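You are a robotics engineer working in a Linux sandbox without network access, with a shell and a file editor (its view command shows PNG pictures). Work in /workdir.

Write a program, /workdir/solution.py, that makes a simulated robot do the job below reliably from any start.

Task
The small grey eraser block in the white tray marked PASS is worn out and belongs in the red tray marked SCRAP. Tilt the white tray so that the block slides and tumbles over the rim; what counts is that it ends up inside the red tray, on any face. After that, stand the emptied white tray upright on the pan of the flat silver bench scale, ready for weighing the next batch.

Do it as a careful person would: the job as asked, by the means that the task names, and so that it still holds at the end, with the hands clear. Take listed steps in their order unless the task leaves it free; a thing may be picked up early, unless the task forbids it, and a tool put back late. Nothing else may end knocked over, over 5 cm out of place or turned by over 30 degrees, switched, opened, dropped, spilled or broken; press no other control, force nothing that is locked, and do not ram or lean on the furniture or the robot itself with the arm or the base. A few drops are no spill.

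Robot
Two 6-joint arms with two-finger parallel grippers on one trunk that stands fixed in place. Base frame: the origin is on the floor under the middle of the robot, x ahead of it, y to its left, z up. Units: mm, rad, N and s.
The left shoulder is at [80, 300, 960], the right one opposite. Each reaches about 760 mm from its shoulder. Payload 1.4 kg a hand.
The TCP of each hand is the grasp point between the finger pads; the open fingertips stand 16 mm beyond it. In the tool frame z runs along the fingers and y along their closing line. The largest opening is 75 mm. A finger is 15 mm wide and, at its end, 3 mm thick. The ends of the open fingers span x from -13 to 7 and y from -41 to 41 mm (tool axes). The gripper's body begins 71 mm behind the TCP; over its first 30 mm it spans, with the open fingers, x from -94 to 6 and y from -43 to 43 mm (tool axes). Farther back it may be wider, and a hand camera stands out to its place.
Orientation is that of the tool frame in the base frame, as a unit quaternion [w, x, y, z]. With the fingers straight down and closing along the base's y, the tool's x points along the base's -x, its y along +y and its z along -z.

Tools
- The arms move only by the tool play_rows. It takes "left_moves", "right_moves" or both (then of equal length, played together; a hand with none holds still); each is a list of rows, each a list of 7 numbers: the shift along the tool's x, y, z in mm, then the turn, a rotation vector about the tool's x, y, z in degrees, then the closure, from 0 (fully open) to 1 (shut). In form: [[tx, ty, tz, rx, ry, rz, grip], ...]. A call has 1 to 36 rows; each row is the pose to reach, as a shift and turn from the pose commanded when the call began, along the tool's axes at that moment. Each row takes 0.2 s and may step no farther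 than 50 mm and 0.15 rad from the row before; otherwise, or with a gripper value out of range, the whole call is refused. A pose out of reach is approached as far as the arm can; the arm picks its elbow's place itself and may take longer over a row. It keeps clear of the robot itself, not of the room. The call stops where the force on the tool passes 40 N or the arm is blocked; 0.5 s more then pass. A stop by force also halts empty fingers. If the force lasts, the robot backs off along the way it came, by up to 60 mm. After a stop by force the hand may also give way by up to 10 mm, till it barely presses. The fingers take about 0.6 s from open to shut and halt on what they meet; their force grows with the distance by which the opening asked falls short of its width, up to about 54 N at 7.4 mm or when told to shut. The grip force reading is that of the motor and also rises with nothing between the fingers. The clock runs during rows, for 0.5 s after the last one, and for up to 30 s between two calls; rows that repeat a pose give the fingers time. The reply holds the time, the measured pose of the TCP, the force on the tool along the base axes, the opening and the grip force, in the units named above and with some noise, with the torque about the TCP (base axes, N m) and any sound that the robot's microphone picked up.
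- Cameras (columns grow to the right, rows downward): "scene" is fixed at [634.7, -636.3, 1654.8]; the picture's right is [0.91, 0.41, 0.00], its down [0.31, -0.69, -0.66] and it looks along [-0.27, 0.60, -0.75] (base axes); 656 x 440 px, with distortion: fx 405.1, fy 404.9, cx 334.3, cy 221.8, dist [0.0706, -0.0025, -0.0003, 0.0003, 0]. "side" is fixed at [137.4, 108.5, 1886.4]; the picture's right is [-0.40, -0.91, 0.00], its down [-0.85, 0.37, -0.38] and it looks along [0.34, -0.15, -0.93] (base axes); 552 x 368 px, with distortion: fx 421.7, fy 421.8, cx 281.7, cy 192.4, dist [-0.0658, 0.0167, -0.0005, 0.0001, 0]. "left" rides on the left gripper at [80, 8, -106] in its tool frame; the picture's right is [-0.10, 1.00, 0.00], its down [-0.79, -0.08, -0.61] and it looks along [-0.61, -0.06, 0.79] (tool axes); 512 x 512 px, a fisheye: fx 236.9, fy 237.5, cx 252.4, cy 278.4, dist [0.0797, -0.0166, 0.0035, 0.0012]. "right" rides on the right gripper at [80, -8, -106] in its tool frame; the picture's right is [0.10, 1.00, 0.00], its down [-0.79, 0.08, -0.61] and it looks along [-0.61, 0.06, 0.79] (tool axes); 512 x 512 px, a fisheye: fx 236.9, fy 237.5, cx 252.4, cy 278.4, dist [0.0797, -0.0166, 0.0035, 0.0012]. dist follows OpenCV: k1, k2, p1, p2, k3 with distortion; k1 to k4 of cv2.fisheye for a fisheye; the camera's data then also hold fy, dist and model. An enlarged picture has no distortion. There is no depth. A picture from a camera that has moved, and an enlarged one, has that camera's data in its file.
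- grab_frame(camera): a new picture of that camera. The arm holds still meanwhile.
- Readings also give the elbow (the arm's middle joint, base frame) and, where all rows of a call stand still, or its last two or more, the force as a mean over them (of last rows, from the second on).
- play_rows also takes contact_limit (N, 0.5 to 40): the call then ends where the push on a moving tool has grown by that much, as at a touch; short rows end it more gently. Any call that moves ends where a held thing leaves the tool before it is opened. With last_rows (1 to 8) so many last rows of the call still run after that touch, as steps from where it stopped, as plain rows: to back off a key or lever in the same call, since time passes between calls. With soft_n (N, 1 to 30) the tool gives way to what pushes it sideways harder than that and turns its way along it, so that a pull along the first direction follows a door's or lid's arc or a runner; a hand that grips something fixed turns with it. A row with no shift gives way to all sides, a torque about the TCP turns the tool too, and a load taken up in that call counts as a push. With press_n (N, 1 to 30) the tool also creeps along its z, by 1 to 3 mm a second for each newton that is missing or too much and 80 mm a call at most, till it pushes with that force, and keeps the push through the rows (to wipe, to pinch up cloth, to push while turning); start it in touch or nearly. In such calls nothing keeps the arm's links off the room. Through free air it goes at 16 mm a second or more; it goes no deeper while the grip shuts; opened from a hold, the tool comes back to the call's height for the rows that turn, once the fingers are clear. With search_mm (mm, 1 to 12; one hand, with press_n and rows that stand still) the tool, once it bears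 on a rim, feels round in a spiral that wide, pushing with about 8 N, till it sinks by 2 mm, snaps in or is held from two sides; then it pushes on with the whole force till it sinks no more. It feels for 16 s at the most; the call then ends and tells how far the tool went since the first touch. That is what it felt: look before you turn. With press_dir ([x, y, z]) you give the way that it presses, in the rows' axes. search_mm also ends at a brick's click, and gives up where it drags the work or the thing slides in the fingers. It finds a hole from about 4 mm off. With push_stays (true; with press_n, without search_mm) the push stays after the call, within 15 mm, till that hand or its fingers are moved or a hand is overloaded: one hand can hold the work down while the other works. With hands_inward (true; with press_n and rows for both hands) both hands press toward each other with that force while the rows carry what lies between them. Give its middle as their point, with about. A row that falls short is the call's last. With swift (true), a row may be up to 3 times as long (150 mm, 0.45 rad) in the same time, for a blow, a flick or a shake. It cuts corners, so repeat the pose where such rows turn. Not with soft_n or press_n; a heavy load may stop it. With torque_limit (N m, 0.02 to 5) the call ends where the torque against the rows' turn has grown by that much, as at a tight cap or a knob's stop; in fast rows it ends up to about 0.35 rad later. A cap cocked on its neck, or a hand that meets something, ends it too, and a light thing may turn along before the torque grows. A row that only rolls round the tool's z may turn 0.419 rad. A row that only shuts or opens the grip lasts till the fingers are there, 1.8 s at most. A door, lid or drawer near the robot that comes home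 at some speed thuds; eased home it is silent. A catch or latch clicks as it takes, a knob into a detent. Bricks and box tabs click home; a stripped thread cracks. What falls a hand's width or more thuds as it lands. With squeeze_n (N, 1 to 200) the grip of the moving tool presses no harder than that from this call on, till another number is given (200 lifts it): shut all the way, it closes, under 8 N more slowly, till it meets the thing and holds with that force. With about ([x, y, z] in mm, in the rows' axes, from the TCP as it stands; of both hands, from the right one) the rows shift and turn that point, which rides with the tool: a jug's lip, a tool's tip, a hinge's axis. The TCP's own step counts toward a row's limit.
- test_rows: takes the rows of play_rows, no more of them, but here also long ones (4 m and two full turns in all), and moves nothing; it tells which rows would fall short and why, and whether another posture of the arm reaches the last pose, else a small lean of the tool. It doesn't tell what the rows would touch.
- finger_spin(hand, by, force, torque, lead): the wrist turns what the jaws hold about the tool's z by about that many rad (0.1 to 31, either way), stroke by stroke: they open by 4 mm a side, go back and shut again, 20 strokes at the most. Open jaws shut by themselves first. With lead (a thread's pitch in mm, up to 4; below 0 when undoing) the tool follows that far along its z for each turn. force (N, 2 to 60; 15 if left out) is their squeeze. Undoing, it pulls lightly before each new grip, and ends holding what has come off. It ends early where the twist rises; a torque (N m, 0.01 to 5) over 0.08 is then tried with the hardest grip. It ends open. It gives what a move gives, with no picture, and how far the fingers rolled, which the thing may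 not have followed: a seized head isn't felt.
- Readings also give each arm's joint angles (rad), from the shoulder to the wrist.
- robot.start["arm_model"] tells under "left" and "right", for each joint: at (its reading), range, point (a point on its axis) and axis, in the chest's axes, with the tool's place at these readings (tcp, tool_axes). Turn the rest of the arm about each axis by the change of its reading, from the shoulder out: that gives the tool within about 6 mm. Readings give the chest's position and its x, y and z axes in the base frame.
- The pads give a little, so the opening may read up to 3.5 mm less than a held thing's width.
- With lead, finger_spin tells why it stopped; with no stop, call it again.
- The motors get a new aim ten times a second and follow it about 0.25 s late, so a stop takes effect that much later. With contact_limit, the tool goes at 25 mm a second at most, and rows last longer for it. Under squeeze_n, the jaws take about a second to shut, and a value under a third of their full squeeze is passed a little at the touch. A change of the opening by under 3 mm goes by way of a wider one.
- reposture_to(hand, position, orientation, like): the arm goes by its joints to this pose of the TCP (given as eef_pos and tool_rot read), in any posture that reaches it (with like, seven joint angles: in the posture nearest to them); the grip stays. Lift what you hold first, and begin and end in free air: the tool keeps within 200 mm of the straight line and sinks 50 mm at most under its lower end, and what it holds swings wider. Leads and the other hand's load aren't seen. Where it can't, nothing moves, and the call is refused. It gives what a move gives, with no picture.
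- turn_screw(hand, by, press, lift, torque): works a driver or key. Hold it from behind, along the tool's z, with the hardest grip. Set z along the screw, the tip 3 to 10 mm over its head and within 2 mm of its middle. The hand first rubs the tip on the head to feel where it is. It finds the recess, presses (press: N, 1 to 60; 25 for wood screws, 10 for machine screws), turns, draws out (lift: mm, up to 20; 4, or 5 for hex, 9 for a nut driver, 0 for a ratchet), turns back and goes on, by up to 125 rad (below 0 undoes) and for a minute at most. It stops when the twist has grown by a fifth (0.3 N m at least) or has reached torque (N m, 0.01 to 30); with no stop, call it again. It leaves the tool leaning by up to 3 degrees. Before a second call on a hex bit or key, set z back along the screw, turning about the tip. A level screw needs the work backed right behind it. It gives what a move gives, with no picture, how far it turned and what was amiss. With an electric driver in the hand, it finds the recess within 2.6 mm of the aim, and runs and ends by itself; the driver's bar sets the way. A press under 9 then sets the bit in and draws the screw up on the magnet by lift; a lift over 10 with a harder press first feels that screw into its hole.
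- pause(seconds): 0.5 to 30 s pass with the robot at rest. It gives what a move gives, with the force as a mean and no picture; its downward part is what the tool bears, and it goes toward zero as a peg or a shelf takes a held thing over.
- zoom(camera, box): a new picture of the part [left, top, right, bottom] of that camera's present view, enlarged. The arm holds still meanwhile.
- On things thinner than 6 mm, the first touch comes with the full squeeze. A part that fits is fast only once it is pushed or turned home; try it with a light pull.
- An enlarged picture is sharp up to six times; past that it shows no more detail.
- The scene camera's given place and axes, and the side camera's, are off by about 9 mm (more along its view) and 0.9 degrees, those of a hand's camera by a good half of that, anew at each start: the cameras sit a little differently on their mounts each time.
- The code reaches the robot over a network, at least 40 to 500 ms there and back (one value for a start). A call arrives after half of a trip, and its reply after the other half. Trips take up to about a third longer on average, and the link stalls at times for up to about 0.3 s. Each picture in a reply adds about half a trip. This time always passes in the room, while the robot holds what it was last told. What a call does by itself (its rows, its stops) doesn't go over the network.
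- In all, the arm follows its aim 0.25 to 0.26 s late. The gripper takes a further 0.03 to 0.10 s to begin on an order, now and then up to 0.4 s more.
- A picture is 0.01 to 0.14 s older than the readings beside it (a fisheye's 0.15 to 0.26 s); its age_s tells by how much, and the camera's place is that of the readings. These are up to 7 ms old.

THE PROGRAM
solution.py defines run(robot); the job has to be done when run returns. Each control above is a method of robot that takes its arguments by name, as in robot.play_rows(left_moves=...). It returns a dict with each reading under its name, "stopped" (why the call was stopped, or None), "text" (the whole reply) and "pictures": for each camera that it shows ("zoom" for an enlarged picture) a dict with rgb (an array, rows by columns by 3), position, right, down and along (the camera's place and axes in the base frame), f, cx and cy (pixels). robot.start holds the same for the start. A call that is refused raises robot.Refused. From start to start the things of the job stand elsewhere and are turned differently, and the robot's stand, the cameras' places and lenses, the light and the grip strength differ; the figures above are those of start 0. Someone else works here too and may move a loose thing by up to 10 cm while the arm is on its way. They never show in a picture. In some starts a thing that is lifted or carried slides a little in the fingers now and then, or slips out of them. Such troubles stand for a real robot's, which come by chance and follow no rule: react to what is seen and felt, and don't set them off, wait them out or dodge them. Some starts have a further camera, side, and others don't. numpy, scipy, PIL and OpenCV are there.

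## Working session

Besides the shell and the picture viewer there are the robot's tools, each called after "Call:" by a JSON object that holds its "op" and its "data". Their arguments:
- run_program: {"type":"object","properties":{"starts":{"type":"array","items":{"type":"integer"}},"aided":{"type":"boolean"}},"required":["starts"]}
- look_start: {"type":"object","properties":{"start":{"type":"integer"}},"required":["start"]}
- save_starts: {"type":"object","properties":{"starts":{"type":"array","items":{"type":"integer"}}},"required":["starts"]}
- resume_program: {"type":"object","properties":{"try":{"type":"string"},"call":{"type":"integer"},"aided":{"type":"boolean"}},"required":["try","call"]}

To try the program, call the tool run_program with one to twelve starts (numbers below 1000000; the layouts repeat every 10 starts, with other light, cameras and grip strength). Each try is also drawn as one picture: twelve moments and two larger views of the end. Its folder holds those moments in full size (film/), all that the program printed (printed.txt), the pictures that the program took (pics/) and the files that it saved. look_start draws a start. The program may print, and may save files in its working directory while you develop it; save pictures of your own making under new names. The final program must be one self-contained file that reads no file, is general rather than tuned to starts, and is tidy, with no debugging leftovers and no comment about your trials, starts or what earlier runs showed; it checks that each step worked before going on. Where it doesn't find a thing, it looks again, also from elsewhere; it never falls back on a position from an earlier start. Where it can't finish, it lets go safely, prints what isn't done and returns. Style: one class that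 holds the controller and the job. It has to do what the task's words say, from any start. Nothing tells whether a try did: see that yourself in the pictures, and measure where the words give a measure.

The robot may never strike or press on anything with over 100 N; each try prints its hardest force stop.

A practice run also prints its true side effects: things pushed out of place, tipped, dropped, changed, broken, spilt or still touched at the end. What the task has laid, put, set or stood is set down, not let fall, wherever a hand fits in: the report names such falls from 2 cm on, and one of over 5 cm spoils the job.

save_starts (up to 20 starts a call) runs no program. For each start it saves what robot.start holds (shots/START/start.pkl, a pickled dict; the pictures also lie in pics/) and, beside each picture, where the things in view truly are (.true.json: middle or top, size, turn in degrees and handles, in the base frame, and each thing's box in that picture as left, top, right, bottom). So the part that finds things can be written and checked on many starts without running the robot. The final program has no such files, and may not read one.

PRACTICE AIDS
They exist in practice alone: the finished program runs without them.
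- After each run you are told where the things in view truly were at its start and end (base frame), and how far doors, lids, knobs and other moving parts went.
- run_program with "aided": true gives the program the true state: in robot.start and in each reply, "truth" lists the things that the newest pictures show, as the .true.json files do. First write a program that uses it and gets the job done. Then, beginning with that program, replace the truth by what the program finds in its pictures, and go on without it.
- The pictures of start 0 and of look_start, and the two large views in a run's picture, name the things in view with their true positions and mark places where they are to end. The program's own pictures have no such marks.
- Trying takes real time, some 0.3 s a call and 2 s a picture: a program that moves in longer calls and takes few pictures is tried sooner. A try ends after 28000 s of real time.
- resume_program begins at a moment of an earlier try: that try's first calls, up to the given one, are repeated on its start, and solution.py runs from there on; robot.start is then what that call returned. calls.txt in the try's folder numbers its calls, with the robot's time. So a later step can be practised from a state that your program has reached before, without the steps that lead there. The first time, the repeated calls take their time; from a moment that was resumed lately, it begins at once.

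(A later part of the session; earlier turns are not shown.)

```bash
cd /workdir && ls -la . dev && cat dev/build.sh && wc -l dev/*.py && cat dev/lib.py
```

```text
.:
total 80
drwxr-xr-x  7 agent agent  4096 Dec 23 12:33 .
drwxr-xr-x 22 root  root   4096 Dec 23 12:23 ..
drwxr-xr-x  2 agent agent  4096 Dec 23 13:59 dev
drwxr-xr-x  2 agent agent  4096 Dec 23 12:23 pics
drwxr-xr-x 33 agent agent  4096 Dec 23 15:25 runs
drwxr-xr-x 38 agent agent  4096 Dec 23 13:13 shots
-rw-r--r--  1 agent agent 51157 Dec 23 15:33 solution.py
drwxr-xr-x  3 agent agent  4096 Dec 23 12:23 start0

dev:
total 176
drwxr-xr-x 2 agent agent  4096 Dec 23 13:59 .
drwxr-xr-x 7 agent agent  4096 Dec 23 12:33 ..
-rw-r--r-- 1 agent agent   430 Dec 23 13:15 all.py
-rw-r--r-- 1 agent agent  3219 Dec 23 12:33 base.py
-rwxr-xr-x 1 agent agent   265 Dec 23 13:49 build.sh
-rw-r--r-- 1 agent agent 46952 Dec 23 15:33 clean.py
-rw-r--r-- 1 agent agent   777 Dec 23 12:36 ctl2.py
-rw-r--r-- 1 agent agent  7412 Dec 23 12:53 ctl3.py
-rw-r--r-- 1 agent agent  1792 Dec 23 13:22 det.py
-rw-r--r-- 1 agent agent 22001 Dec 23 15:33 job.py
-rw-r--r-- 1 agent agent  2805 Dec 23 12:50 kin.py
-rw-r--r-- 1 agent agent 21361 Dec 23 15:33 lib.py
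-rw-r--r-- 1 agent agent  4205 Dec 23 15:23 log.py
-rw-r--r-- 1 agent agent   696 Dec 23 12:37 mont.py
-rw-r--r-- 1 agent agent  1088 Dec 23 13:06 pics.py
-rw-r--r-- 1 agent agent  3590 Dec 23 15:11 plan.py
-rw-r--r-- 1 agent agent  2474 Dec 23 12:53 plan1.py
-rw-r--r-- 1 agent agent   989 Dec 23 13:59 sum.py
-rw-r--r-- 1 agent agent  1379 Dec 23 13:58 view.py
-rw-r--r-- 1 agent agent  7329 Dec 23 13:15 vis.py
#!/bin/bash
cd /workdir; cat dev/lib.py dev/plan.py dev/job.py > dev/clean.py
if [ "$1" = final ]; then cp dev/clean.py solution.py; else cat dev/clean.py dev/log.py > solution.py; fi
python3 -c "import ast;ast.parse(open('solution.py').read())"; wc -l solution.py
     8 dev/all.py
    70 dev/base.py
   986 dev/clean.py
    14 dev/ctl2.py
   138 dev/ctl3.py
    35 dev/det.py
   445 dev/job.py
    54 dev/kin.py
   464 dev/lib.py
    58 dev/log.py
    14 dev/mont.py
    17 dev/pics.py
    77 dev/plan.py
    45 dev/plan1.py
    16 dev/sum.py
    22 dev/view.py
   150 dev/vis.py
  2613 total
"""Tip the eraser block from the white tray into the red one, then stand the white tray on the scale.

Poses are 4x4 matrices in the base frame, lengths are in mm and angles in degrees.
A thing's frame lies in the middle of its underside, with x along its length.
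"""
from collections import namedtuple
from contextlib import suppress
from itertools import product
from types import SimpleNamespace

import cv2
import numpy as np
from numpy.linalg import inv, norm
from scipy.ndimage import maximum_filter1d
from scipy.optimize import least_squares
from scipy.spatial.transform import Rotation

BENCH = 900.0
UP = np.array([0.0, 0.0, 1.0])

# Rounded boxes. `channel` is the picture channel that shows the outline best, `darker` the weight
# of edges at which the thing is darker than its background.
Shape = namedtuple('Shape', 'name half height corner wall taper channel darker')
WHITE = Shape('white tray', (75.0, 57.5), 35.0, corner=11.0, wall=3.0, taper=2.0, channel='light', darker=0.3)
RED = Shape('red tray', (75.0, 57.5), 35.0, corner=11.0, wall=3.0, taper=2.0, channel='red', darker=0.0)
SCALE = Shape('scale', (110.0, 85.0), 18.0, corner=20.0, wall=0.0, taper=4.0, channel='light', darker=1.0)
BLOCK = SimpleNamespace(half=(22.0, 22.0), height=38.0)
TARE_BUTTON = np.array([-86.0, -55.0, 19.0])
PAN_MIDDLE = (18.0, 0.0, 18.0)
TRAY_CORNERS = np.array(list(product((-75, 75), (-57.5, 57.5), (0, 35))))

ROUNDS = 14
ROW_TIME = 0.2
HAND_CAMERA = (80.0, 0.0, -106.0)
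AJAR, SHUT = 0.5, 1.0
LOOK_HEIGHT, CARRY_HEIGHT = 70.0, 45.0
CLEAR_HEIGHT = BENCH + 90.0
# Postures of the left arm, mirrored for the right: out of the cameras' way, and for looking around.
PARKED = (15, -132, 102, 70, 0, 0)
LOOKOUTS = ((-12, -110, 80, 75, 0, 0), (50, -125, 95, 75, -40, 0))


# ---------------------------------------------------------------- poses

def turn(axis, angle):
    i, j = {'x': (1, 2), 'y': (2, 0), 'z': (0, 1)}[axis]
    pose = np.zeros(np.shape(angle) + (4, 4)) + np.eye(4)
    pose[..., i, i] = pose[..., j, j] = np.cos(np.radians(angle))
    pose[..., j, i] = np.sin(np.radians(angle))
    pose[..., i, j] = -pose[..., j, i]
    return pose


def shift(x, y, z):
    pose = np.zeros(np.broadcast(x, y, z).shape + (4, 4)) + np.eye(4)
    pose[..., 0, 3], pose[..., 1, 3], pose[..., 2, 3] = x, y, z
    return pose


def raised(pose, height):
    return shift(0, 0, height) @ pose


def to_vector(pose):
    """Shift and rotation vector of a pose."""
    spin = Rotation.from_matrix(pose[..., :3, :3]).as_rotvec()
    return np.concatenate([pose[..., :3, 3], np.degrees(spin)], -1)


def from_vector(vector):
    pose = shift(*vector[:3])
    pose[:3, :3] = Rotation.from_rotvec(np.radians(vector[3:])).as_matrix()
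    return pose


def yaw_of(pose):
    return np.degrees(np.arctan2(pose[1, 0], pose[0, 0]))


def upright(pose, level):
    return shift(pose[0, 3], pose[1, 3], level) @ turn('z', yaw_of(pose))


def aligned(pose, like):
    """The pose, or the same turned end for end, whichever points as `like` does."""
    return pose @ turn('z', 180 * (pose[:3, 0] @ like[:3, 0] < 0))


def apply(pose, points):
    return np.asarray(points) @ pose[:3, :3].T + pose[:3, 3]


def unit(vectors):
    return vectors / (norm(vectors, axis=-1, keepdims=True) + 1e-9)


def distance(pose, other):
    return norm(pose[:3, 3] - other[:3, 3])


def along_ray(eye, point, height):
    """Where the line of sight through a point has that height."""
    return eye + (point - eye) * (height - eye[2]) / (point[2] - eye[2])


def grid(xs, ys, z):
    return np.stack(np.broadcast_arrays(xs[:, None], ys[None], z), -1)


# ---------------------------------------------------------------- kinematics
# Joints: azimuth, shoulder, elbow, wrist pitch, wrist swing, roll. `arm.offset` is what the
# true angles differ by from those that the motors report.

def arm_geometry(model, chest):
    used = [i for i, axis in enumerate(model['axis']) if np.any(axis)]
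    points, axes = np.array(model['point'])[used] + chest, np.array(model['axis'])[used]
    tool = shift(*(np.array(model['tcp']) + chest))
    tool[:3, :3] = Rotation.from_matrix(np.array(model['tool_axes']).T).as_matrix()
    wrist = points[5] + axes[5] * ((points[4] - points[5]) @ axes[5])
    links = [norm(points[1, :2] - points[0, :2]), norm(points[2] - points[1]),
             norm(points[3] - points[2]), norm(wrist - points[3])]
    arm = SimpleNamespace(base=np.array([*points[0, :2], points[1, 2]]), links=links,
                          hand=-apply(inv(tool), wrist), offset=np.zeros(6))
    joints = joints_for(arm, tool)
    frame = turn('z', joints[0]) @ turn('y', joints[1:4].sum())
    sense = np.sign(np.sum(axes * [UP, *[frame[:3, 1]] * 3, frame[:3, 2], tool[:3, 2]], 1))
    travel = np.degrees(np.array(model['range']) - np.array(model['at'])[:, None])[used]
    arm.low, arm.high = np.sort(joints[:, None] + sense[:, None] * travel).T + [[1.0], [-1.0]]
    arm.low[2] = 12.0
    return arm


def joints_for(arm, pose):
    """Joint angles for tool poses; NaN where the arm is too short."""
    neck, upper, fore, link = arm.links
    axes = pose[..., :3, :3]
    wrist = pose[..., :3, 3] - axes @ arm.hand - arm.base
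    azimuth = np.arctan2(wrist[..., 1], wrist[..., 0])
    axes = turn('z', -np.degrees(azimuth))[..., :3, :3] @ axes
    pitch = np.arctan2(-axes[..., 2, 2], axes[..., 0, 2])
    swing = np.arcsin(np.clip(axes[..., 1, 2], -1, 1))
    roll = np.arctan2(axes[..., 1, 0], axes[..., 1, 1])
    out = np.hypot(wrist[..., 0], wrist[..., 1]) - neck - link * np.cos(pitch)
    rise = wrist[..., 2] + link * np.sin(pitch)
    with np.errstate(invalid='ignore'):
        elbow = np.arccos((out ** 2 + rise ** 2 - upper ** 2 - fore ** 2) / (2 * upper * fore))
    shoulder = -np.arctan2(rise, out) - np.arctan2(fore * np.sin(elbow), upper + fore * np.cos(elbow))
    angles = np.stack([azimuth, shoulder, elbow, pitch - shoulder - elbow, swing, roll], -1)
    return np.degrees(angles) - arm.offset


def chain(arm, joints):
    """Frames at the shoulder, the elbow, the two wrist joints and the tool."""
    angles = np.moveaxis(joints + arm.offset, -1, 0)
    frames = [shift(*arm.base)]
    for axis, angle, length in zip('zyyy', angles, arm.links):
        frames.append(frames[-1] @ turn(axis, angle) @ shift(length, 0, 0))
    hand = turn('z', angles[4]) @ turn('x', angles[5]) @ turn('y', 90) @ shift(*arm.hand)
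    return frames[1:] + [frames[-1] @ hand]


def tool_pose(arm, joints):
    return chain(arm, joints)[-1]


def with_offset(arm, offset):
    return SimpleNamespace(**{**vars(arm), 'offset': offset})


def margin(arm, joints):
    """Degrees left to the nearest joint limit; a nearly straight elbow counts as one."""
    room = np.minimum(joints - arm.low - [0, 0, 10, 0, 0, 0], arm.high - joints).min(-1)
    return np.nan_to_num(room, nan=-40.0)


def nearest_joints(arm, pose, near):
    """Joint angles within the limits, giving up some orientation if need be."""
    joints = joints_for(arm, pose)
    if np.all((joints >= arm.low) & (joints <= arm.high)):
        return joints
    miss = least_squares(lambda q: to_vector(inv(pose) @ tool_pose(arm, q)),
                         np.clip(near, arm.low + 0.1, arm.high - 0.1), bounds=(arm.low, arm.high))
    if norm(miss.fun[:3]) > 8 or norm(miss.fun[3:]) > 12:
        raise RuntimeError('a pose is out of reach')
    return miss.x


def joint_offsets(arm, sightings):
    """Offsets with which the things that the hand has seen stand upright at their known levels."""
    joints, in_tool, levels = map(np.array, zip(*sightings))

    def misfit(offset):
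        things = tool_pose(with_offset(arm, offset), joints) @ in_tool
        return np.r_[(things[:, 2, 3] - levels) / 3, things[:, :2, 2].ravel() / 0.02,
                     offset / [1.0, 1.5, 1.5, 3.0, 3.0, 3.0]]
    return least_squares(misfit, arm.offset, loss='soft_l1').x


def gripper_spheres(tool, gap):
    """Spheres (x, y, z, radius) that cover a gripper."""
    finger = ((-1, 2, 10, 7), (-6, 5, -4, 11), (-12, 9, -22, 17), (-14, 12, -46, 22),
              (-35, 6, -28, 18), (-50, 8, -46, 24), (-80, 8, -54, 14))
    parts = [(-44, 0, -122, 36)]
    for side in (-1, 1):
        parts += [(x, side * (gap / 2 + y), z, radius) for x, y, z, radius in finger]
        parts += [(x, side * y, -72, 22) for x in (-14, -44, -74) for y in (12, 36)]
    parts = np.array(parts, float)
    return np.c_[apply(tool, parts[:, :3]), parts[:, 3]]


def arm_spheres(arm, joints, gap):
    *frames, tool = chain(arm, joints)
    knots = [[*frame[:3, 3], 48] for frame in frames]
    return np.vstack([*(np.linspace(a, b, 6) for a, b in zip(knots, knots[1:])), gripper_spheres(tool, gap)])


def tray_spheres(pose):
    centres = apply(pose, grid(np.linspace(-58, 58, 6), np.linspace(-41, 41, 5), 17.5).reshape(-1, 3))
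    return np.c_[centres, np.full(len(centres), 25.0)]


# ---------------------------------------------------------------- pictures

def make_view(picture, correction, blockers):
    """A picture with its corrected camera pose, its channels and the spheres that may hide things."""
    camera = shift(*picture['position'])
    camera[:3, :3] = np.transpose([picture[axis] for axis in ('right', 'down', 'along')])
    camera = correction @ camera
    r, g, b = cv2.split(cv2.GaussianBlur(picture['rgb'].astype(np.float32), (0, 0), 0.7))
    return dict(picture, camera=camera, eye=camera[:3, 3], blockers=blockers, r=r, g=g, b=b,
                light=np.log(g + 0.25 * r + 0.5 * b + 15), red=(r - 2 * g + b) / 200)


def with_blockers(view, spheres):
    return dict(view, blockers=np.vstack([view['blockers'], spheres]))


def project(view, points):
    """Pixel columns and rows; far outside the picture for points beyond the lens's field."""
    x, y, z = np.moveaxis(apply(inv(view['camera']), points), -1, 0)
    across = np.hypot(x, y) + 1e-9
    angle = np.arctan2(across, z)
    dist = view.get('dist')
    if view.get('model') == 'fisheye':
        gain = angle * np.polyval([*dist[::-1], 1], angle ** 2) / across
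    else:
        gain = 1 / np.maximum(z, 1)
        if dist is not None:
            gain = gain * np.polyval([dist[4], dist[1], dist[0], 1], (across * gain) ** 2)
    pixels = np.stack([view['f'] * x * gain + view['cx'], view.get('fy', view['f']) * y * gain + view['cy']], -1)
    return np.where(angle[..., None] < 1.1, pixels, -1e4).astype(np.float32)


def sample(view, channel, points):
    """A channel's values at points in the room; NaN outside the picture."""
    pixels = project(view, points).reshape(-1, points.shape[-2], 2)
    values = cv2.remap(view[channel], pixels, None, cv2.INTER_LINEAR, borderValue=np.nan)
    return values.reshape(points.shape[:-1])


def hidden(view, points):
    rays = points - view['eye']
    centres, radii = view['blockers'][:, :3] - view['eye'], view['blockers'][:, 3]
    along = unit(rays) @ centres.T
    struck = np.sum(centres ** 2, 1) - along ** 2 < radii ** 2
    return np.any(struck & (along > 0) & (along < norm(rays, axis=-1)[..., None] + 0.3 * radii), -1)


def seen(view, channel, points):
    """Like sample, and NaN too where the robot or its load is in the way."""
    return np.where(hidden(view, points), np.nan, sample(view, channel, points))


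def typical(values):
    values = values[np.isfinite(values)]
    return np.median(values) if len(values) > 3 else np.nan


def circle():
    angles = np.linspace(0, 2 * np.pi, 16, endpoint=False)
    return np.stack([np.cos(angles), np.sin(angles), 0 * angles], 1)


def perimeter(shape, step=5.0):
    """Points round a shape's footprint, with their outward normals."""
    points, normals = [], []
    for side in range(4):
        a, b = np.roll(shape.half, side) - shape.corner
        count, bends = int(2 * b / step), max(4, int(1.6 * shape.corner / step))
        along = np.r_[(np.arange(count) + 0.5) / count * 2 * b - b, [b] * bends]
        bend = np.r_[[0.0] * count, (np.arange(bends) + 0.5) / bends * 90]
        frames = turn('z', 90 * side) @ shift(a, along, 0) @ turn('z', bend) @ shift(shape.corner, 0, 0)
        points.append(frames[:, :3, 3])
        normals.append(frames[:, :3, 0])
    return np.vstack(points), np.vstack(normals)


def ring(shape, pose, outset):
    """Points at the height of a shape's top, that far outside its edge."""
    points, normals = perimeter(shape)
    return apply(pose, points + outset * normals + shape.height * UP)


def outline(shape, pose, eye):
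    """The edges that show from the eye: points, tangents, and directions across them into the thing."""
    points, out = perimeter(shape)
    eye = apply(inv(pose), eye)
    tangents, ups = np.cross(UP, out), np.tile(UP, (len(points), 1))
    top, foot = points + shape.height * UP, points - shape.taper * out + UP
    rise = unit(top - foot)
    facing = np.sum(np.cross(tangents, rise) * (eye - top), 1) > 0
    above, below = eye[2] > shape.height, eye[2] < 0
    edges = [(top, tangents, -out if above else -ups, facing != above),
             (foot, tangents, -out if below else ups, facing != below)]
    if above and shape is WHITE:
        edges.append((top - shape.wall * out, tangents, out, np.ones(len(points), bool)))
    if above and shape is not RED:
        edges.append((top, tangents, -out, facing))
    for height in np.arange(4, shape.height - 2, 4):
        wall = foot + height * rise
        edges.append(((wall + np.roll(wall, 1, 0)) / 2, rise, -out, facing != np.roll(facing, 1)))
    points, tangents, inward = (np.vstack([edge[i][edge[3]] for edge in edges]) for i in range(3))
    across = unit(np.cross(points - eye, tangents))
    across *= np.where(np.sum(across * inward, 1) < 0, -1, 1)[:, None]
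    return apply(pose, points), tangents @ pose[:3, :3].T, across @ pose[:3, :3].T


def edge_profiles(view, shape, pose, offsets):
    """For each visible outline point, how strong an edge the picture has at each offset across it."""
    points, tangents, across = outline(shape, pose, view['eye'])
    visible = np.isfinite(seen(view, shape.channel, points))
    points, tangents, across = points[visible], tangents[visible], across[visible]
    if len(points) < 12:
        return points, across, None
    step = offsets[1] - offsets[0]
    pixel = np.median(norm(points - view['eye'], axis=1)) / view['f']
    span = max(1, round(max(0.6, pixel) / step))
    offsets = offsets[0] + np.arange(-span, len(offsets) + span) * step
    lines = points[:, None] + offsets[:, None] * across[:, None]
    values = np.mean([sample(view, shape.channel, lines + t * tangents[:, None]) for t in (-1.7, 0, 1.7)], 0)
    slope = np.nan_to_num(values[:, 2 * span:] - values[:, :-2 * span])
    strength = 0
    for sign, weight in ((1, 1.0), (-1, shape.darker)):
        rise = np.maximum(sign * slope, 0)
        peak = rise >= maximum_filter1d(rise, 2 * span + 1, axis=1)
        strength = strength + weight * peak * rise ** 2 / (rise ** 2 + 0.01)
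    return points, across, strength


def apparent_shares(points, across, eye):
    """Weights that count an edge in the picture once, however many outline points fall on it."""
    rays, distances = unit(points - eye), norm(points - eye, axis=1)
    overlap = np.exp((rays @ rays.T - 1) * (distances[:, None] / 2.0) ** 2)
    return 1 / np.sum(overlap * (across @ across.T > 0), 1)


def fit(view, shape, guess, pivot, doubt, reach):
    """Fit a shape's outline to a picture; return the pose and the share of the outline borne out.

    `doubt` is the expected error of the guess along and about the axes of `pivot`,
    `reach` the greatest distance at which edges are looked for.
    """
    random = np.random.default_rng(0)

    def pose_at(state):
        return pivot @ from_vector(state * doubt) @ inv(pivot) @ guess

    def align(state, reach, blurs, starts):
        """The distinct best matches near a state, as (score, support, state)."""
        offsets = np.linspace(-reach, reach, 97)
        points, across, strength = edge_profiles(view, shape, pose_at(state), offsets)
        if strength is None:
            return [(-np.inf, 0.0, state)]
        shares = apparent_shares(points, across, view['eye'])
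        levers = np.cross(points - apply(pivot, state[:3] * doubt[:3]), across) * np.radians(1)
        slopes = np.hstack([across @ pivot[:3, :3], levers @ pivot[:3, :3]]) * doubt
        steps = 1.5 * random.standard_normal((starts, 6)) * (np.arange(starts) > 0)[:, None]
        steps /= np.maximum(1, np.sqrt(np.mean((steps @ slopes.T) ** 2, 1)) / (0.5 * reach))[:, None]

        def look_up(table):
            columns = np.rint((steps @ slopes.T / reach + 1) * 48).astype(int)
            return table[np.arange(len(table)), np.clip(columns, 0, 96)] * (np.abs(columns - 48) <= 48)

        for blur in blurs:
            kernel = np.exp(-0.5 * ((offsets[:, None] - offsets) / blur) ** 2)
            mass = strength @ kernel
            pull = (strength * offsets) @ kernel / (mass + 1e-9)
            trust = shares[:, None] * mass / (mass + 0.3) / (4 * blur ** 2)
            for _ in range(4):
                weights = look_up(trust)
                normal = (slopes.T * weights[:, None]) @ slopes + np.eye(6)
                steps = np.linalg.solve(normal, ((weights * look_up(pull)) @ slopes - state)[..., None])[..., 0]
        support = look_up(np.minimum(mass, 1)) @ shares
        scores = support - 0.6 * np.sum((state + steps) ** 2, 1)
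        matches, open_starts = [], np.ones(starts, bool)
        while open_starts.any() and len(matches) < 8:
            best = np.argmax(np.where(open_starts, scores, -np.inf))
            matches.append((scores[best], support[best] / shares.sum(), state + steps[best]))
            open_starts &= np.mean(((steps - steps[best]) @ slopes.T) ** 2, 1) > (0.12 * reach) ** 2
        return matches

    rough = align(np.zeros(6), reach, (0.12 * reach, 0.08 * reach, 0.05 * reach, 0.03 * reach + 0.5), 300)
    fine = []
    for state in [np.zeros(6)] + [match[2] for match in rough]:
        state = align(state, 9.0, (2.0, 1.3, 0.8), 20)[0][2]
        fine += align(state, 5.0, (0.8, 0.6), 1)
    _, support, state = max(fine, key=lambda match: match[0])
    return pose_at(state), support


def candidates(view, shape, count=6, cell=3.0):
    """Upright poses on the bench at which the picture's edges best match the shape's top."""
    xs, ys = np.arange(150, 950, cell), np.arange(-750, 750, cell)
    down, right = np.gradient(sample(view, shape.channel, grid(xs, ys, BENCH + shape.height)))
    edges = np.nan_to_num(down + 1j * right)
    edges = edges ** 2 / (np.abs(edges) ** 2 + 0.03 ** 2)
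    edges = [cv2.GaussianBlur(part.astype(np.float32), (0, 0), 0.8) for part in (edges.real, edges.imag)]
    points, normals = (part @ [1, 1j, 0] for part in perimeter(shape, cell))
    radius = int(np.abs(points).max() / cell) + 2
    yaws, scores = np.arange(0, 180, 3), []
    for spin in np.exp(1j * np.radians(yaws)):
        cells = np.round(points * spin / cell) + radius * (1 + 1j)
        kernel = np.zeros((2 * radius + 1,) * 2, np.complex64)
        np.add.at(kernel, (cells.real.astype(int), cells.imag.astype(int)), (normals * spin) ** 2)
        scores.append(sum(cv2.filter2D(part, -1, weights.copy(), borderType=cv2.BORDER_CONSTANT)
                          for part, weights in zip(edges, (kernel.real, kernel.imag))))
    best, best_yaw = np.max(scores, 0), yaws[np.argmax(scores, 0)]
    for _ in range(count):
        i, j = np.unravel_index(best.argmax(), best.shape)
        yield shift(xs[i], ys[j], BENCH) @ turn('z', best_yaw[i, j])
        best[max(0, i - 16):i + 17, max(0, j - 16):j + 17] = -np.inf


def likeness(view, shape, pose):
    """How much a fitted pose looks like the thing in colour and marks, from 0 to 1."""
    redness = typical(seen(view, 'red', ring(shape, pose, -8)))
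    if shape is RED:
        score = (redness - 0.5) / 0.25
    elif shape is WHITE:
        rim = seen(view, 'light', ring(shape, pose, -1.5)) - sample(view, 'light', ring(shape, pose, 7))
        score = min(typical(rim) / 0.24, (0.7 - redness) / 0.15)
    else:
        face, button = (seen(view, 'light', apply(pose, TARE_BUTTON + r * circle())) for r in (14, 6.5))
        score = np.percentile(face - button, 25) / 0.25
    return float(np.clip(np.nan_to_num(score, nan=0.45), 0, 1))


def recognise(view, shape, guess, pivot, doubt, reach):
    """Fit a thing, either end first; return its pose and how sure the find is."""
    pose, support = fit(view, shape, guess, pivot, doubt, reach)
    pose = max(pose, pose @ turn('z', 180), key=lambda end: likeness(view, shape, end)) if shape is SCALE else pose
    return pose, support * likeness(view, shape, pose)


def block_in(view, tray):
    """Where in a tray the block lies, in the tray's frame, or None: only the block has sharp edges there."""
    points = grid(np.arange(-66, 67, 2.0), np.arange(-48, 49, 2.0), WHITE.height)
    colours = np.stack([seen(view, channel, apply(tray, points)) for channel in 'rgb'])
    slopes = norm(np.hypot(*np.gradient(colours, axis=(1, 2))), axis=0) / typical(colours.max(0))
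    edges = points[np.nan_to_num(slopes) > 0.09]
    if len(edges) < 220:
        return None
    middle, eye = np.percentile(edges, (3, 97), axis=0).mean(0), apply(inv(tray), view['eye'])
    return along_ray(eye, middle, BLOCK.height / 2)[:2]
```

```bash
cd /workdir && cat dev/plan.py
```

```text
# ---------------------------------------------------------------- planning

# Stages of the pour: tilt, how far the low rim lies ahead of the place's middle, and the height of
# the tray's lowest corner. The wrist can't lift a level tray high, so it is first tilted over its
# own place; the block stays behind the rim up to a tilt of about 113 degrees.
TILT_OVER_PLACE = ((0, 75, 30), (10, 57, 30), (20, 38, 30), (30, 20, 30), (40, 20, 32), (55, 20, 50), (70, 20, 72))
TILT_OVER_RED = ((80, 60, 78), (92, -45, 76), (104, -45, 68), (112, -45, 62), (120, -45, 60))


def grasp_pose(quarter, side, along, lean):
    """The tool's pose in the tray's frame when it pinches a wall, with the camera trailing low."""
    across = side * (WHITE.half[1 - quarter % 2] - 1.5)
    return turn('z', 90 * quarter) @ shift(along, across, 26) @ turn('y', 180 - lean)


def tilt_path(arm, start, grasp, legs, block_y=0.0):
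    """Best joint angles for the stages of the legs, given as (place, stages), and their cost.

    The tray may yaw and roll to keep the wrist off its limits; dynamic programming picks how.
    """
    tray = tool_pose(arm, start) @ inv(grasp)
    heading = yaw_of(tray @ turn('z', 90)) - 90
    yaws, rolls = (a.ravel() for a in np.meshgrid(heading + np.arange(-72, 73, 4), np.arange(-28, 29, 4)))
    forward = turn('z', yaws)[:, :2, 0]
    layers, links, cost = [start[None]], [], np.zeros(1)
    for place, stages in legs:
        for tilt, ahead, height in stages:
            poses = turn('z', yaws) @ turn('x', rolls) @ turn('y', tilt)
            poses[:, :2, 3] = place[:2, 3] + ahead * forward - (poses[:, :3, :3] @ [75, block_y, 35])[:, :2]
            poses[:, 2, 3] = BENCH + height - (poses[:, 2, :3] @ TRAY_CORNERS.T).min(1)
            joints = joints_for(arm, poses @ grasp)
            room = margin(arm, joints)
            own = np.maximum(8 - room, 0) ** 2 + 20 * np.minimum(room, 0) ** 2
            own += rolls ** 2 * (0.1 if 40 < tilt < 100 else 0.3)
            joints = np.nan_to_num(joints)
            totals = cost + 0.03 * np.sum((joints[:, None] - layers[-1]) ** 2, -1)
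            layers.append(joints)
            links.append(totals.argmin(1))
            cost = totals.min(1) + own
    path, index = [], cost.argmin()
    for joints, link in zip(layers[:0:-1], links[::-1]):
        path.insert(0, joints[index])
        index = link[index]
    return np.array(path), cost.min()


def carry_poses(start, goal):
    """Tray poses from above the start to above the goal."""
    way = np.linspace(0, 1, 5)
    spin = (yaw_of(goal) - yaw_of(start) + 180) % 360 - 180
    x, y = np.linspace(start[:2, 3], goal[:2, 3], len(way)).T
    return shift(x, y, BENCH + CARRY_HEIGHT) @ turn('z', yaw_of(start) + way * spin)


def pan_pose(scale):
    """Where the tray is to stand: in the middle of the pan, lengthwise across the scale."""
    return scale @ shift(*PAN_MIDDLE) @ turn('z', 90)


def covers(shape, pose, points, outset=0.0):
    return np.all(np.abs(apply(inv(pose), points)[..., :2]) < np.add(shape.half, outset), -1)


def intrusion(tool, obstacles):
    """How far the half-open gripper or its camera would reach into any of the (shape, pose) boxes."""
    spheres = np.vstack([gripper_spheres(tool, 38), [*apply(tool, HAND_CAMERA), 26]])
    depths = [0.0]
    for shape, pose in obstacles:
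        outside = np.abs(apply(inv(pose), spheres[:, :3])) - (*shape.half, shape.height)
        depths.append(np.max(spheres[:, 3] - norm(np.maximum(outside, 0), axis=1)))
    return max(depths)


def holds_wall(gap):
    return 0.7 < gap < 7.0
```

```bash
cd /workdir && sed -n 1,420p dev/job.py
```

```text
# ---------------------------------------------------------------- the job

class TrayJob:
    def __init__(self, robot):
        self.robot = robot
        self.troubles = (RuntimeError, robot.Refused)
        chest = np.array(robot.start['chest position'])
        self.arms = {hand: arm_geometry(robot.start['arm_model'][hand], chest) for hand in ('left', 'right')}
        self.fixed_cameras = [name for name in ('scene', 'side') if name in robot.start['pictures']]
        self.reported, self.joints, self.gap = {}, {}, {}
        self.note(robot.start)
        self.aim = dict(self.joints)
        self.closure = {hand: 0.0 for hand in self.arms}
        self.sightings = {hand: [] for hand in self.arms}
        self.camera_errors = {camera: [] for camera in (*self.fixed_cameras, *self.arms)}
        self.found, self.grasps_tried = {}, []
        self.load = None
        self.poured = self.set_on_pan = False

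    # ------------------------------------------------------------ moving

    def note(self, reply):
        self.pictures = {}
        for hand, arm in self.arms.items():
            pose = shift(*reply[f'{hand}_eef_pos'])
            pose[:3, :3] = Rotation.from_quat(np.roll(reply[f'{hand}_tool_rot'], -1)).as_matrix()
            self.reported[hand] = pose
            self.joints[hand] = joints_for(with_offset(arm, 0), pose)
            self.gap[hand] = reply[f'{hand}_finger_gap']

    def tool(self, hand):
        return tool_pose(self.arms[hand], self.joints[hand])

    def move(self, hand, path, speed=150.0, spin=28.0, dwell=0):
        """Drive the joints through the path, at most that many mm and degrees a second."""
        arm = with_offset(self.arms[hand], 0)
        steps = [self.aim[hand]]
        for joints in path:
            joints = nearest_joints(arm, tool_pose(arm, joints), joints)
            poses = tool_pose(arm, np.linspace(steps[-1], joints, 21))
            rates = norm(to_vector(inv(poses[:-1]) @ poses[1:]).reshape(20, 2, 3), axis=2).max(0) * 20
            count = int(max(rates / [speed, spin]) / ROW_TIME) + 1
            steps += list(np.linspace(steps[-1], joints, count + 1)[1:])
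        steps = np.array(steps[1:] + steps[-1:] * dwell)
        for batch in np.split(steps, range(36, len(steps), 36)):
            rows = to_vector(inv(tool_pose(arm, self.aim[hand])) @ tool_pose(arm, batch))
            reply = self.robot.play_rows(**{f'{hand}_moves': [[*row, self.closure[hand]] for row in rows.tolist()]})
            self.note(reply)
            self.aim[hand] = batch[-1]
            if reply['stopped']:
                self.aim[hand] = self.joints[hand]
                raise RuntimeError(reply['stopped'])
            if distance(self.reported[hand], tool_pose(arm, batch[-1])) > 45:
                raise RuntimeError(f'the {hand} hand did not arrive')
            if self.load and not holds_wall(self.gap[self.load.hand]):
                raise RuntimeError('the tray has left the fingers')

    def move_tool(self, hand, poses, **pace):
        self.move(hand, self.joint_path(hand, poses), **pace)

    def joint_path(self, hand, poses):
        path = [self.aim[hand]]
        for pose in poses:
            path.append(nearest_joints(self.arms[hand], pose, path[-1]))
        return path[1:]

    def settle(self, hand, pose, tries=3, speed=50.0):
        """Go to a pose nearby, making up for what the soft joints trail behind their aim."""
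        goal = nearest_joints(self.arms[hand], pose, self.joints[hand])
        for _ in range(tries):
            self.move(hand, [self.aim[hand] + goal - self.joints[hand]], speed=speed)
            if distance(self.tool(hand), pose) < 2.5:
                break

    def set_fingers(self, hand, closure):
        self.closure[hand] = closure
        self.move(hand, [self.aim[hand]], dwell=2)

    def park(self, hand, posture=PARKED):
        """Rise clear of the things on the bench, then take the posture."""
        tool = self.tool(hand)
        for height in np.arange(CLEAR_HEIGHT, tool[2, 3], -12):
            with suppress(RuntimeError):
                self.settle(hand, raised(tool, height - tool[2, 3]), tries=1, speed=80.0)
                break
        posture = np.multiply(posture, [1 if hand == 'left' else -1, 1, 1, 1, 1, 1])
        if np.abs(self.aim[hand] - posture).max() > 0.1:
            self.move(hand, [posture])

    # ------------------------------------------------------------ looking

    def look(self, camera, box=None):
        if box is not None:
            picture = self.robot.zoom(camera=camera, box=box)['pictures']['zoom']
        else:
            if camera not in self.pictures:
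                self.pictures[camera] = self.robot.grab_frame(camera=camera)['pictures'][camera]
            picture = self.pictures[camera]
        correction = self.tool(camera) @ inv(self.reported[camera]) if camera in self.arms else np.eye(4)
        blockers = [arm_spheres(arm, self.joints[hand], self.gap[hand]) for hand, arm in self.arms.items()]
        return make_view(picture, correction, np.vstack(blockers))

    def look_past_load(self, camera, box=None):
        view = self.look(camera, box)
        if not self.load:
            return view
        return with_blockers(view, tray_spheres(self.tool(self.load.hand) @ inv(self.load.grasp)))

    def bias(self, camera):
        """The shift that sets a camera's findings right: its latest error, kept near the usual one."""
        errors = self.camera_errors[camera] or [np.zeros(2)]
        usual = np.median(errors, 0)
        return shift(*np.clip(errors[-1], usual - 15, usual + 15), 0)

    def place_of(self, shape):
        found = self.found[shape]
        return self.bias(found.camera) @ found.place if found.sighted is None else found.sighted

    def holds_block(self, tray):
        return tray in self.found and self.found[tray].block is not None

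    def level_under(self, shape, pose):
        on_scale = shape is WHITE and SCALE in self.found and covers(SCALE, self.place_of(SCALE), pose[:3, 3])
        return BENCH + SCALE.height * on_scale

    def find(self, camera, shape, last_seen=None):
        """Search a whole picture for a thing and confirm it in an enlargement; None if it isn't there."""
        view = self.look_past_load(camera)
        tilt = 1.0 if camera in self.fixed_cameras else 3.0
        doubt = np.array([8, 8, 12, tilt, tilt, 4])
        guesses = [*candidates(view, shape)] + ([] if last_seen is None else [inv(self.bias(camera)) @ last_seen])
        matches = [recognise(view, shape, guess, guess, doubt, 16) for guess in guesses]
        for guess, score in sorted(matches, key=lambda match: -match[1])[:2]:
            pixels = project(view, ring(shape, guess, 30))
            box = np.clip([pixels.min(0), pixels.max(0)], 0, view['light'].shape[::-1])
            if score < 0.04 or np.any(box[1] - box[0] < 20):
                continue
            close = self.look_past_load(camera, box.astype(int).ravel().tolist())
            pose, score = recognise(close, shape, guess, guess, doubt, 12)
            if score > 0.35:
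                level = self.level_under(shape, self.bias(camera) @ pose)
                x, y, _ = along_ray(close['eye'], apply(pose, shape.height * UP), level + shape.height)
                return SimpleNamespace(camera=camera, view=view, place=shift(x, y, level) @ turn('z', yaw_of(pose)),
                                       sighted=None, block=None if shape is SCALE else block_in(close, pose))
        return None

    def survey(self):
        """Find the scale, both trays and the block; for what isn't seen, use the hands' cameras too."""
        last_seen = {shape: self.place_of(shape) for shape in self.found}
        self.found = {}
        for posture in (PARKED, *LOOKOUTS):
            for hand in self.arms:
                self.park(hand, posture)
            for camera in self.fixed_cameras + list(self.arms) * (posture is not PARKED):
                for shape in (SCALE, RED, WHITE):
                    if shape not in self.found or (shape is not SCALE and not self.block_seen()):
                        found = self.find(camera, shape, last_seen.get(shape))
                        if found and (shape not in self.found or found.block is not None):
                            self.found[shape] = found
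                if len(self.found) == 3 and self.block_seen():
                    return
        for hand in self.arms:
            self.park(hand)
        missing = [shape.name for shape in (SCALE, RED, WHITE) if shape not in self.found]
        if missing:
            raise RuntimeError('not found: ' + ', '.join(missing))

    def block_seen(self):
        return self.holds_block(RED) or self.holds_block(WHITE)

    def sight(self, hand, shape, guess):
        """A thing's pose by the hand's camera, or None.

        The guess stands unless the picture fits clearly better farther off. Each sighting calibrates
        the arm, and tells the error of the camera that had found the thing.
        """
        arm, tool, view = self.arms[hand], self.tool(hand), self.look_past_load(hand)
        wrist = shift(*apply(tool, -arm.hand))
        pose, score = recognise(view, shape, guess, wrist, np.repeat((4, 1.5), 3), 20)
        wider = [recognise(view, shape, shift(*step, 0) @ guess, wrist, np.repeat((16, 3.5), 3), 58)
                 for step in product((0,) if self.load else (-50, 0, 50), repeat=2)]
        pose, score = max([(pose, score + 0.04), *wider], key=lambda match: match[1])
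        if score < 0.28:
            return None
        in_tool = inv(tool) @ aligned(pose, guess)
        self.sightings[hand].append((self.joints[hand], in_tool, self.level_under(shape, pose)))
        arm.offset = joint_offsets(arm, self.sightings[hand])
        pose, found = self.tool(hand) @ in_tool, self.found[shape]
        if found.sighted is None and found.camera in self.fixed_cameras and distance(pose, found.place) < 60:
            self.camera_errors[found.camera].append(pose[:2, 3] - found.place[:2, 3])
        found.sighted = pose
        return pose

    def sight_tray(self, hand, guess):
        tray = self.sight(hand, WHITE, guess)
        if tray is None:
            raise RuntimeError('the white tray is not where it was')
        return tray

    def sight_goal(self, shape):
        """The red tray or the scale as the loaded hand sees it now, else as a fixed camera does."""
        hand, known = self.load.hand, self.place_of(shape)
        if self.sight(hand, shape, known) is not None:
            return self.place_of(shape)
        for camera in self.fixed_cameras:
            found = self.find(camera, shape, known)
            if found:
                if distance(self.bias(camera) @ found.place, known) > 20:
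                    self.found[shape] = found
                    self.sight(hand, shape, self.place_of(shape))
                return self.place_of(shape)
        raise RuntimeError(f'the {shape.name} is not in view')

    def check_load(self):
        """Measure how the tray sits in the fingers."""
        tool = self.tool(self.load.hand)
        pose, support = fit(self.look(self.load.hand), WHITE, tool @ inv(self.load.grasp), tool,
                            np.array([5, 2, 5, 1.5, 7, 1.5]), 28)
        if support < 0.28:
            raise RuntimeError('the tray does not sit in the fingers as it should')
        self.load.grasp = inv(pose) @ tool

    # ------------------------------------------------------------ handling the white tray

    def pick(self, hand, tray, grasp):
        """Pinch a wall of the tray and lift it."""
        self.grasps_tried.append(tray @ grasp)
        self.closure[hand], self.set_on_pan = AJAR, False
        self.move_tool(hand, [raised(tray, LOOK_HEIGHT) @ grasp])
        expected = self.sight_tray(hand, tray)
        block = block_in(self.look(hand), expected)
        self.settle(hand, expected @ shift(0, 0, 38) @ grasp)
        tray = self.sight_tray(hand, expected)
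        if distance(tray, expected) > 15:
            raise RuntimeError('the white tray was moved')
        self.settle(hand, tray @ grasp)
        self.set_fingers(hand, SHUT)
        if not holds_wall(self.gap[hand]):
            raise RuntimeError("the fingers missed the tray's wall")
        self.load = SimpleNamespace(hand=hand, grasp=grasp, place=tray, block=block, trail=[])
        self.settle(hand, raised(tray, 30) @ grasp, tries=1)
        self.load.trail.append(self.aim[hand])
        self.check_load()

    def follow(self, path):
        """Move the loaded arm, keeping the way back."""
        self.load.trail += list(path)
        self.move(self.load.hand, path, speed=100.0, spin=20.0)

    def go_back(self):
        hand, trail = self.load.hand, self.load.trail
        if trail:
            nearest = norm(trail - self.aim[hand], axis=1).argmin()
            self.move(hand, trail[nearest::-1], speed=110.0, spin=22.0)

    def put(self, place):
        """Stand the held tray on the place, let go and leave."""
        self.move_tool(self.load.hand, [raised(place, 26) @ self.load.grasp], speed=60.0)
        self.check_load()
        self.lower(place)

    def lower(self, place):
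        hand, grasp = self.load.hand, self.load.grasp
        self.settle(hand, raised(place, 12) @ grasp)
        self.settle(hand, raised(place, -2) @ grasp, tries=2, speed=30.0)
        self.load = None
        self.set_fingers(hand, AJAR)
        self.park(hand)

    def tilt_over(self, legs, block_y=0.0):
        arm = self.arms[self.load.hand]
        path, _ = tilt_path(arm, self.aim[self.load.hand], self.load.grasp, legs, block_y)
        if margin(arm, path).min() < -8:
            raise RuntimeError('the red tray is out of reach')
        return path

    def pour(self, hand, tray, grasp):
        """Tip the block into the red tray and stand the white one back."""
        self.pick(hand, tray, grasp)
        arm, load = self.arms[hand], self.load
        path = self.tilt_over([(load.place, TILT_OVER_PLACE), (self.place_of(RED), TILT_OVER_RED)])
        self.follow(path[:len(TILT_OVER_PLACE)])
        slope = (tool_pose(arm, path[3:5].mean(0)) @ inv(load.grasp))[2]
        block_y = np.clip(40 * slope[1] / slope[0] + (0 if load.block is None else load.block[1]), -30, 30)

        self.check_load()
        red = self.sight_goal(RED)
        for _ in range(3):
            self.follow(self.tilt_over([(red, TILT_OVER_RED)], block_y)[:2])
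            self.check_load()
            expected, red = red, self.sight_goal(RED)
            if distance(red, expected) < 20:
                break
        else:
            raise RuntimeError('the red tray keeps moving')

        path = self.tilt_over([(red, TILT_OVER_RED[2:])], block_y)
        brink = tool_pose(arm, path[0])
        self.settle(hand, brink, tries=2)
        path = path[[1, 2, 2]] + self.aim[hand] - self.joints[hand]
        path[-1, 4] = np.copysign(arm.high[4], path[-1, 4])
        self.poured = True
        self.move(hand, path, spin=8.0, dwell=4)
        self.move_tool(hand, [raised(brink, 20)])
        self.go_back()
        self.put(load.place)

    def carry(self, goal):
        self.follow(self.joint_path(self.load.hand, carry_poses(self.load.place, goal) @ self.load.grasp))

    def relocate(self, hand, tray, grasp, goal):
        """Stand the tray elsewhere on the bench."""
        self.pick(hand, tray, grasp)
        goal = shift(*(self.load.place[:2, 3] - tray[:2, 3]), 0) @ goal
        self.carry(goal)
        self.put(goal)

    def weigh(self, hand, tray, grasp, goal):
        """Stand the tray on the scale's pan."""
        self.pick(hand, tray, grasp)
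        self.carry(aligned(pan_pose(self.place_of(SCALE)), goal))
        self.check_load()
        self.put(aligned(pan_pose(self.sight_goal(SCALE)), goal))
        self.set_on_pan = True

    # ------------------------------------------------------------ choosing how

    def hindrance(self, tray, tool):
        """A cost for what is in the gripper's way; infinite for a grasp that was tried twice."""
        tried = sum(distance(tool, other) < 25 and norm(to_vector(inv(tool) @ other)[3:]) < 8
                    for other in self.grasps_tried)
        obstacles = [(shape, self.place_of(shape)) for shape in (RED, SCALE)]
        if self.holds_block(WHITE):
            obstacles.append((BLOCK, tray @ shift(*self.found[WHITE].block, 0)))
        depth = intrusion(tool, obstacles)
        return depth if depth < 9 and tried < 2 else np.inf

    def plan_pour(self, tray, least_margin):
        """Hand, tray frame with x to the pouring end, and grasp; None if no arm can do it from there."""
        plans = []
        for (hand, arm), spin, side in product(self.arms.items(), (0, 180), (1, -1)):
            start, grasp = tray @ turn('z', spin), grasp_pose(0, side, -42, 40)
            joints = joints_for(arm, raised(start, [0, 30, LOOK_HEIGHT]) @ grasp)
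            if margin(arm, joints).min() > least_margin:
                legs = [(start, TILT_OVER_PLACE), (self.place_of(RED), TILT_OVER_RED)]
                path, cost = tilt_path(arm, joints[1], grasp, legs)
                cost += 20 * self.hindrance(tray, start @ grasp)
                if margin(arm, path).min() > least_margin / 2 - 4 and cost < np.inf:
                    plans.append((cost, hand, start, grasp))
        return min(plans, key=lambda plan: plan[0])[1:] if plans else None

    def plan_carry(self, tray, goal, least_margin):
        """Hand, tray, grasp and goal for moving the tray level; None if no arm can."""
        plans = []
        for end in (goal, goal @ turn('z', 180)):
            poses = np.array([tray, raised(tray, LOOK_HEIGHT), *carry_poses(tray, end), end, raised(end, 45)])
            for (hand, arm), quarter, side, lean in product(self.arms.items(), range(4), (1, -1), (10, 20, 30, 40)):
                grasp = grasp_pose(quarter, side, -10, lean)
                room = margin(arm, joints_for(arm, poses @ grasp)).min()
                if room > least_margin:
                    cost = 0.3 * lean - 5 * (quarter % 2) - min(room, 12)
                    cost += 2 * (self.hindrance(tray, tray @ grasp) + self.hindrance(end, end @ grasp))
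                    plans += [(cost, hand, tray, grasp, end)] if cost < np.inf else []
        return min(plans, key=lambda plan: plan[0])[1:] if plans else None

    def plan_weighing(self, tray, least_margin):
        return self.plan_carry(tray, pan_pose(self.place_of(SCALE)), least_margin)

    def free_places(self):
        """Bare places on the bench near the white tray, the nearest first."""
        found, tray = self.found[WHITE], upright(self.place_of(WHITE), BENCH)
        view, unbias = with_blockers(found.view, tray_spheres(found.place)), inv(self.bias(found.camera))
        footprint = grid(np.arange(-84, 85, 4.0), np.arange(-66, 67, 4.0), 0.0)
        steps = product(range(-60, 61, 20), range(-160, 161, 20), range(-90, 90, 15))
        for dx, dy, spin in sorted(steps, key=lambda step: norm(step)):
            place = shift(dx, dy, 0) @ tray @ turn('z', spin)
            points = apply(place, footprint)
            if not any(covers(shape, self.place_of(shape), points, 15).any() for shape in (RED, SCALE)):
                edges = np.hypot(*np.gradient(seen(view, 'light', apply(unbias, points))))
                if np.sum(np.nan_to_num(edges)[~covers(WHITE, tray, points, 28)] > 0.09) < 10:
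                    yield place

    # ------------------------------------------------------------ the steps

    def take_step(self, planner, step):
        """Take the step from where the tray stands, or else move the tray to where an arm can take it.

        Returns False if neither is possible.
        """
        tray = self.place_of(WHITE)
        for least_margin in (4, -3):
            plan = planner(tray, least_margin)
            if plan:
                step(*plan)
                return True
            for place in self.free_places():
                plan = planner(place, least_margin + 9) and self.plan_carry(tray, place, least_margin)
                if plan:
                    self.relocate(*plan)
                    return True
            self.grasps_tried.clear()
        print('Trouble: no arm reaches far enough.')
        return False

    def tray_emptied(self):
        return self.poured and (self.holds_block(RED) or not self.holds_block(WHITE))

    def tray_on_pan(self):
        off = inv(pan_pose(self.place_of(SCALE))) @ self.place_of(WHITE)
        return self.set_on_pan and norm(off[:2, 3]) < 25 and abs(off[0, 1]) < 0.3

    def recover(self):
        """Stand a held tray back where it was, and take the hands clear."""
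        if self.load and holds_wall(self.gap[self.load.hand]):
            with suppress(*self.troubles):
                self.go_back()
            with suppress(*self.troubles):
                self.lower(self.load.place)
```

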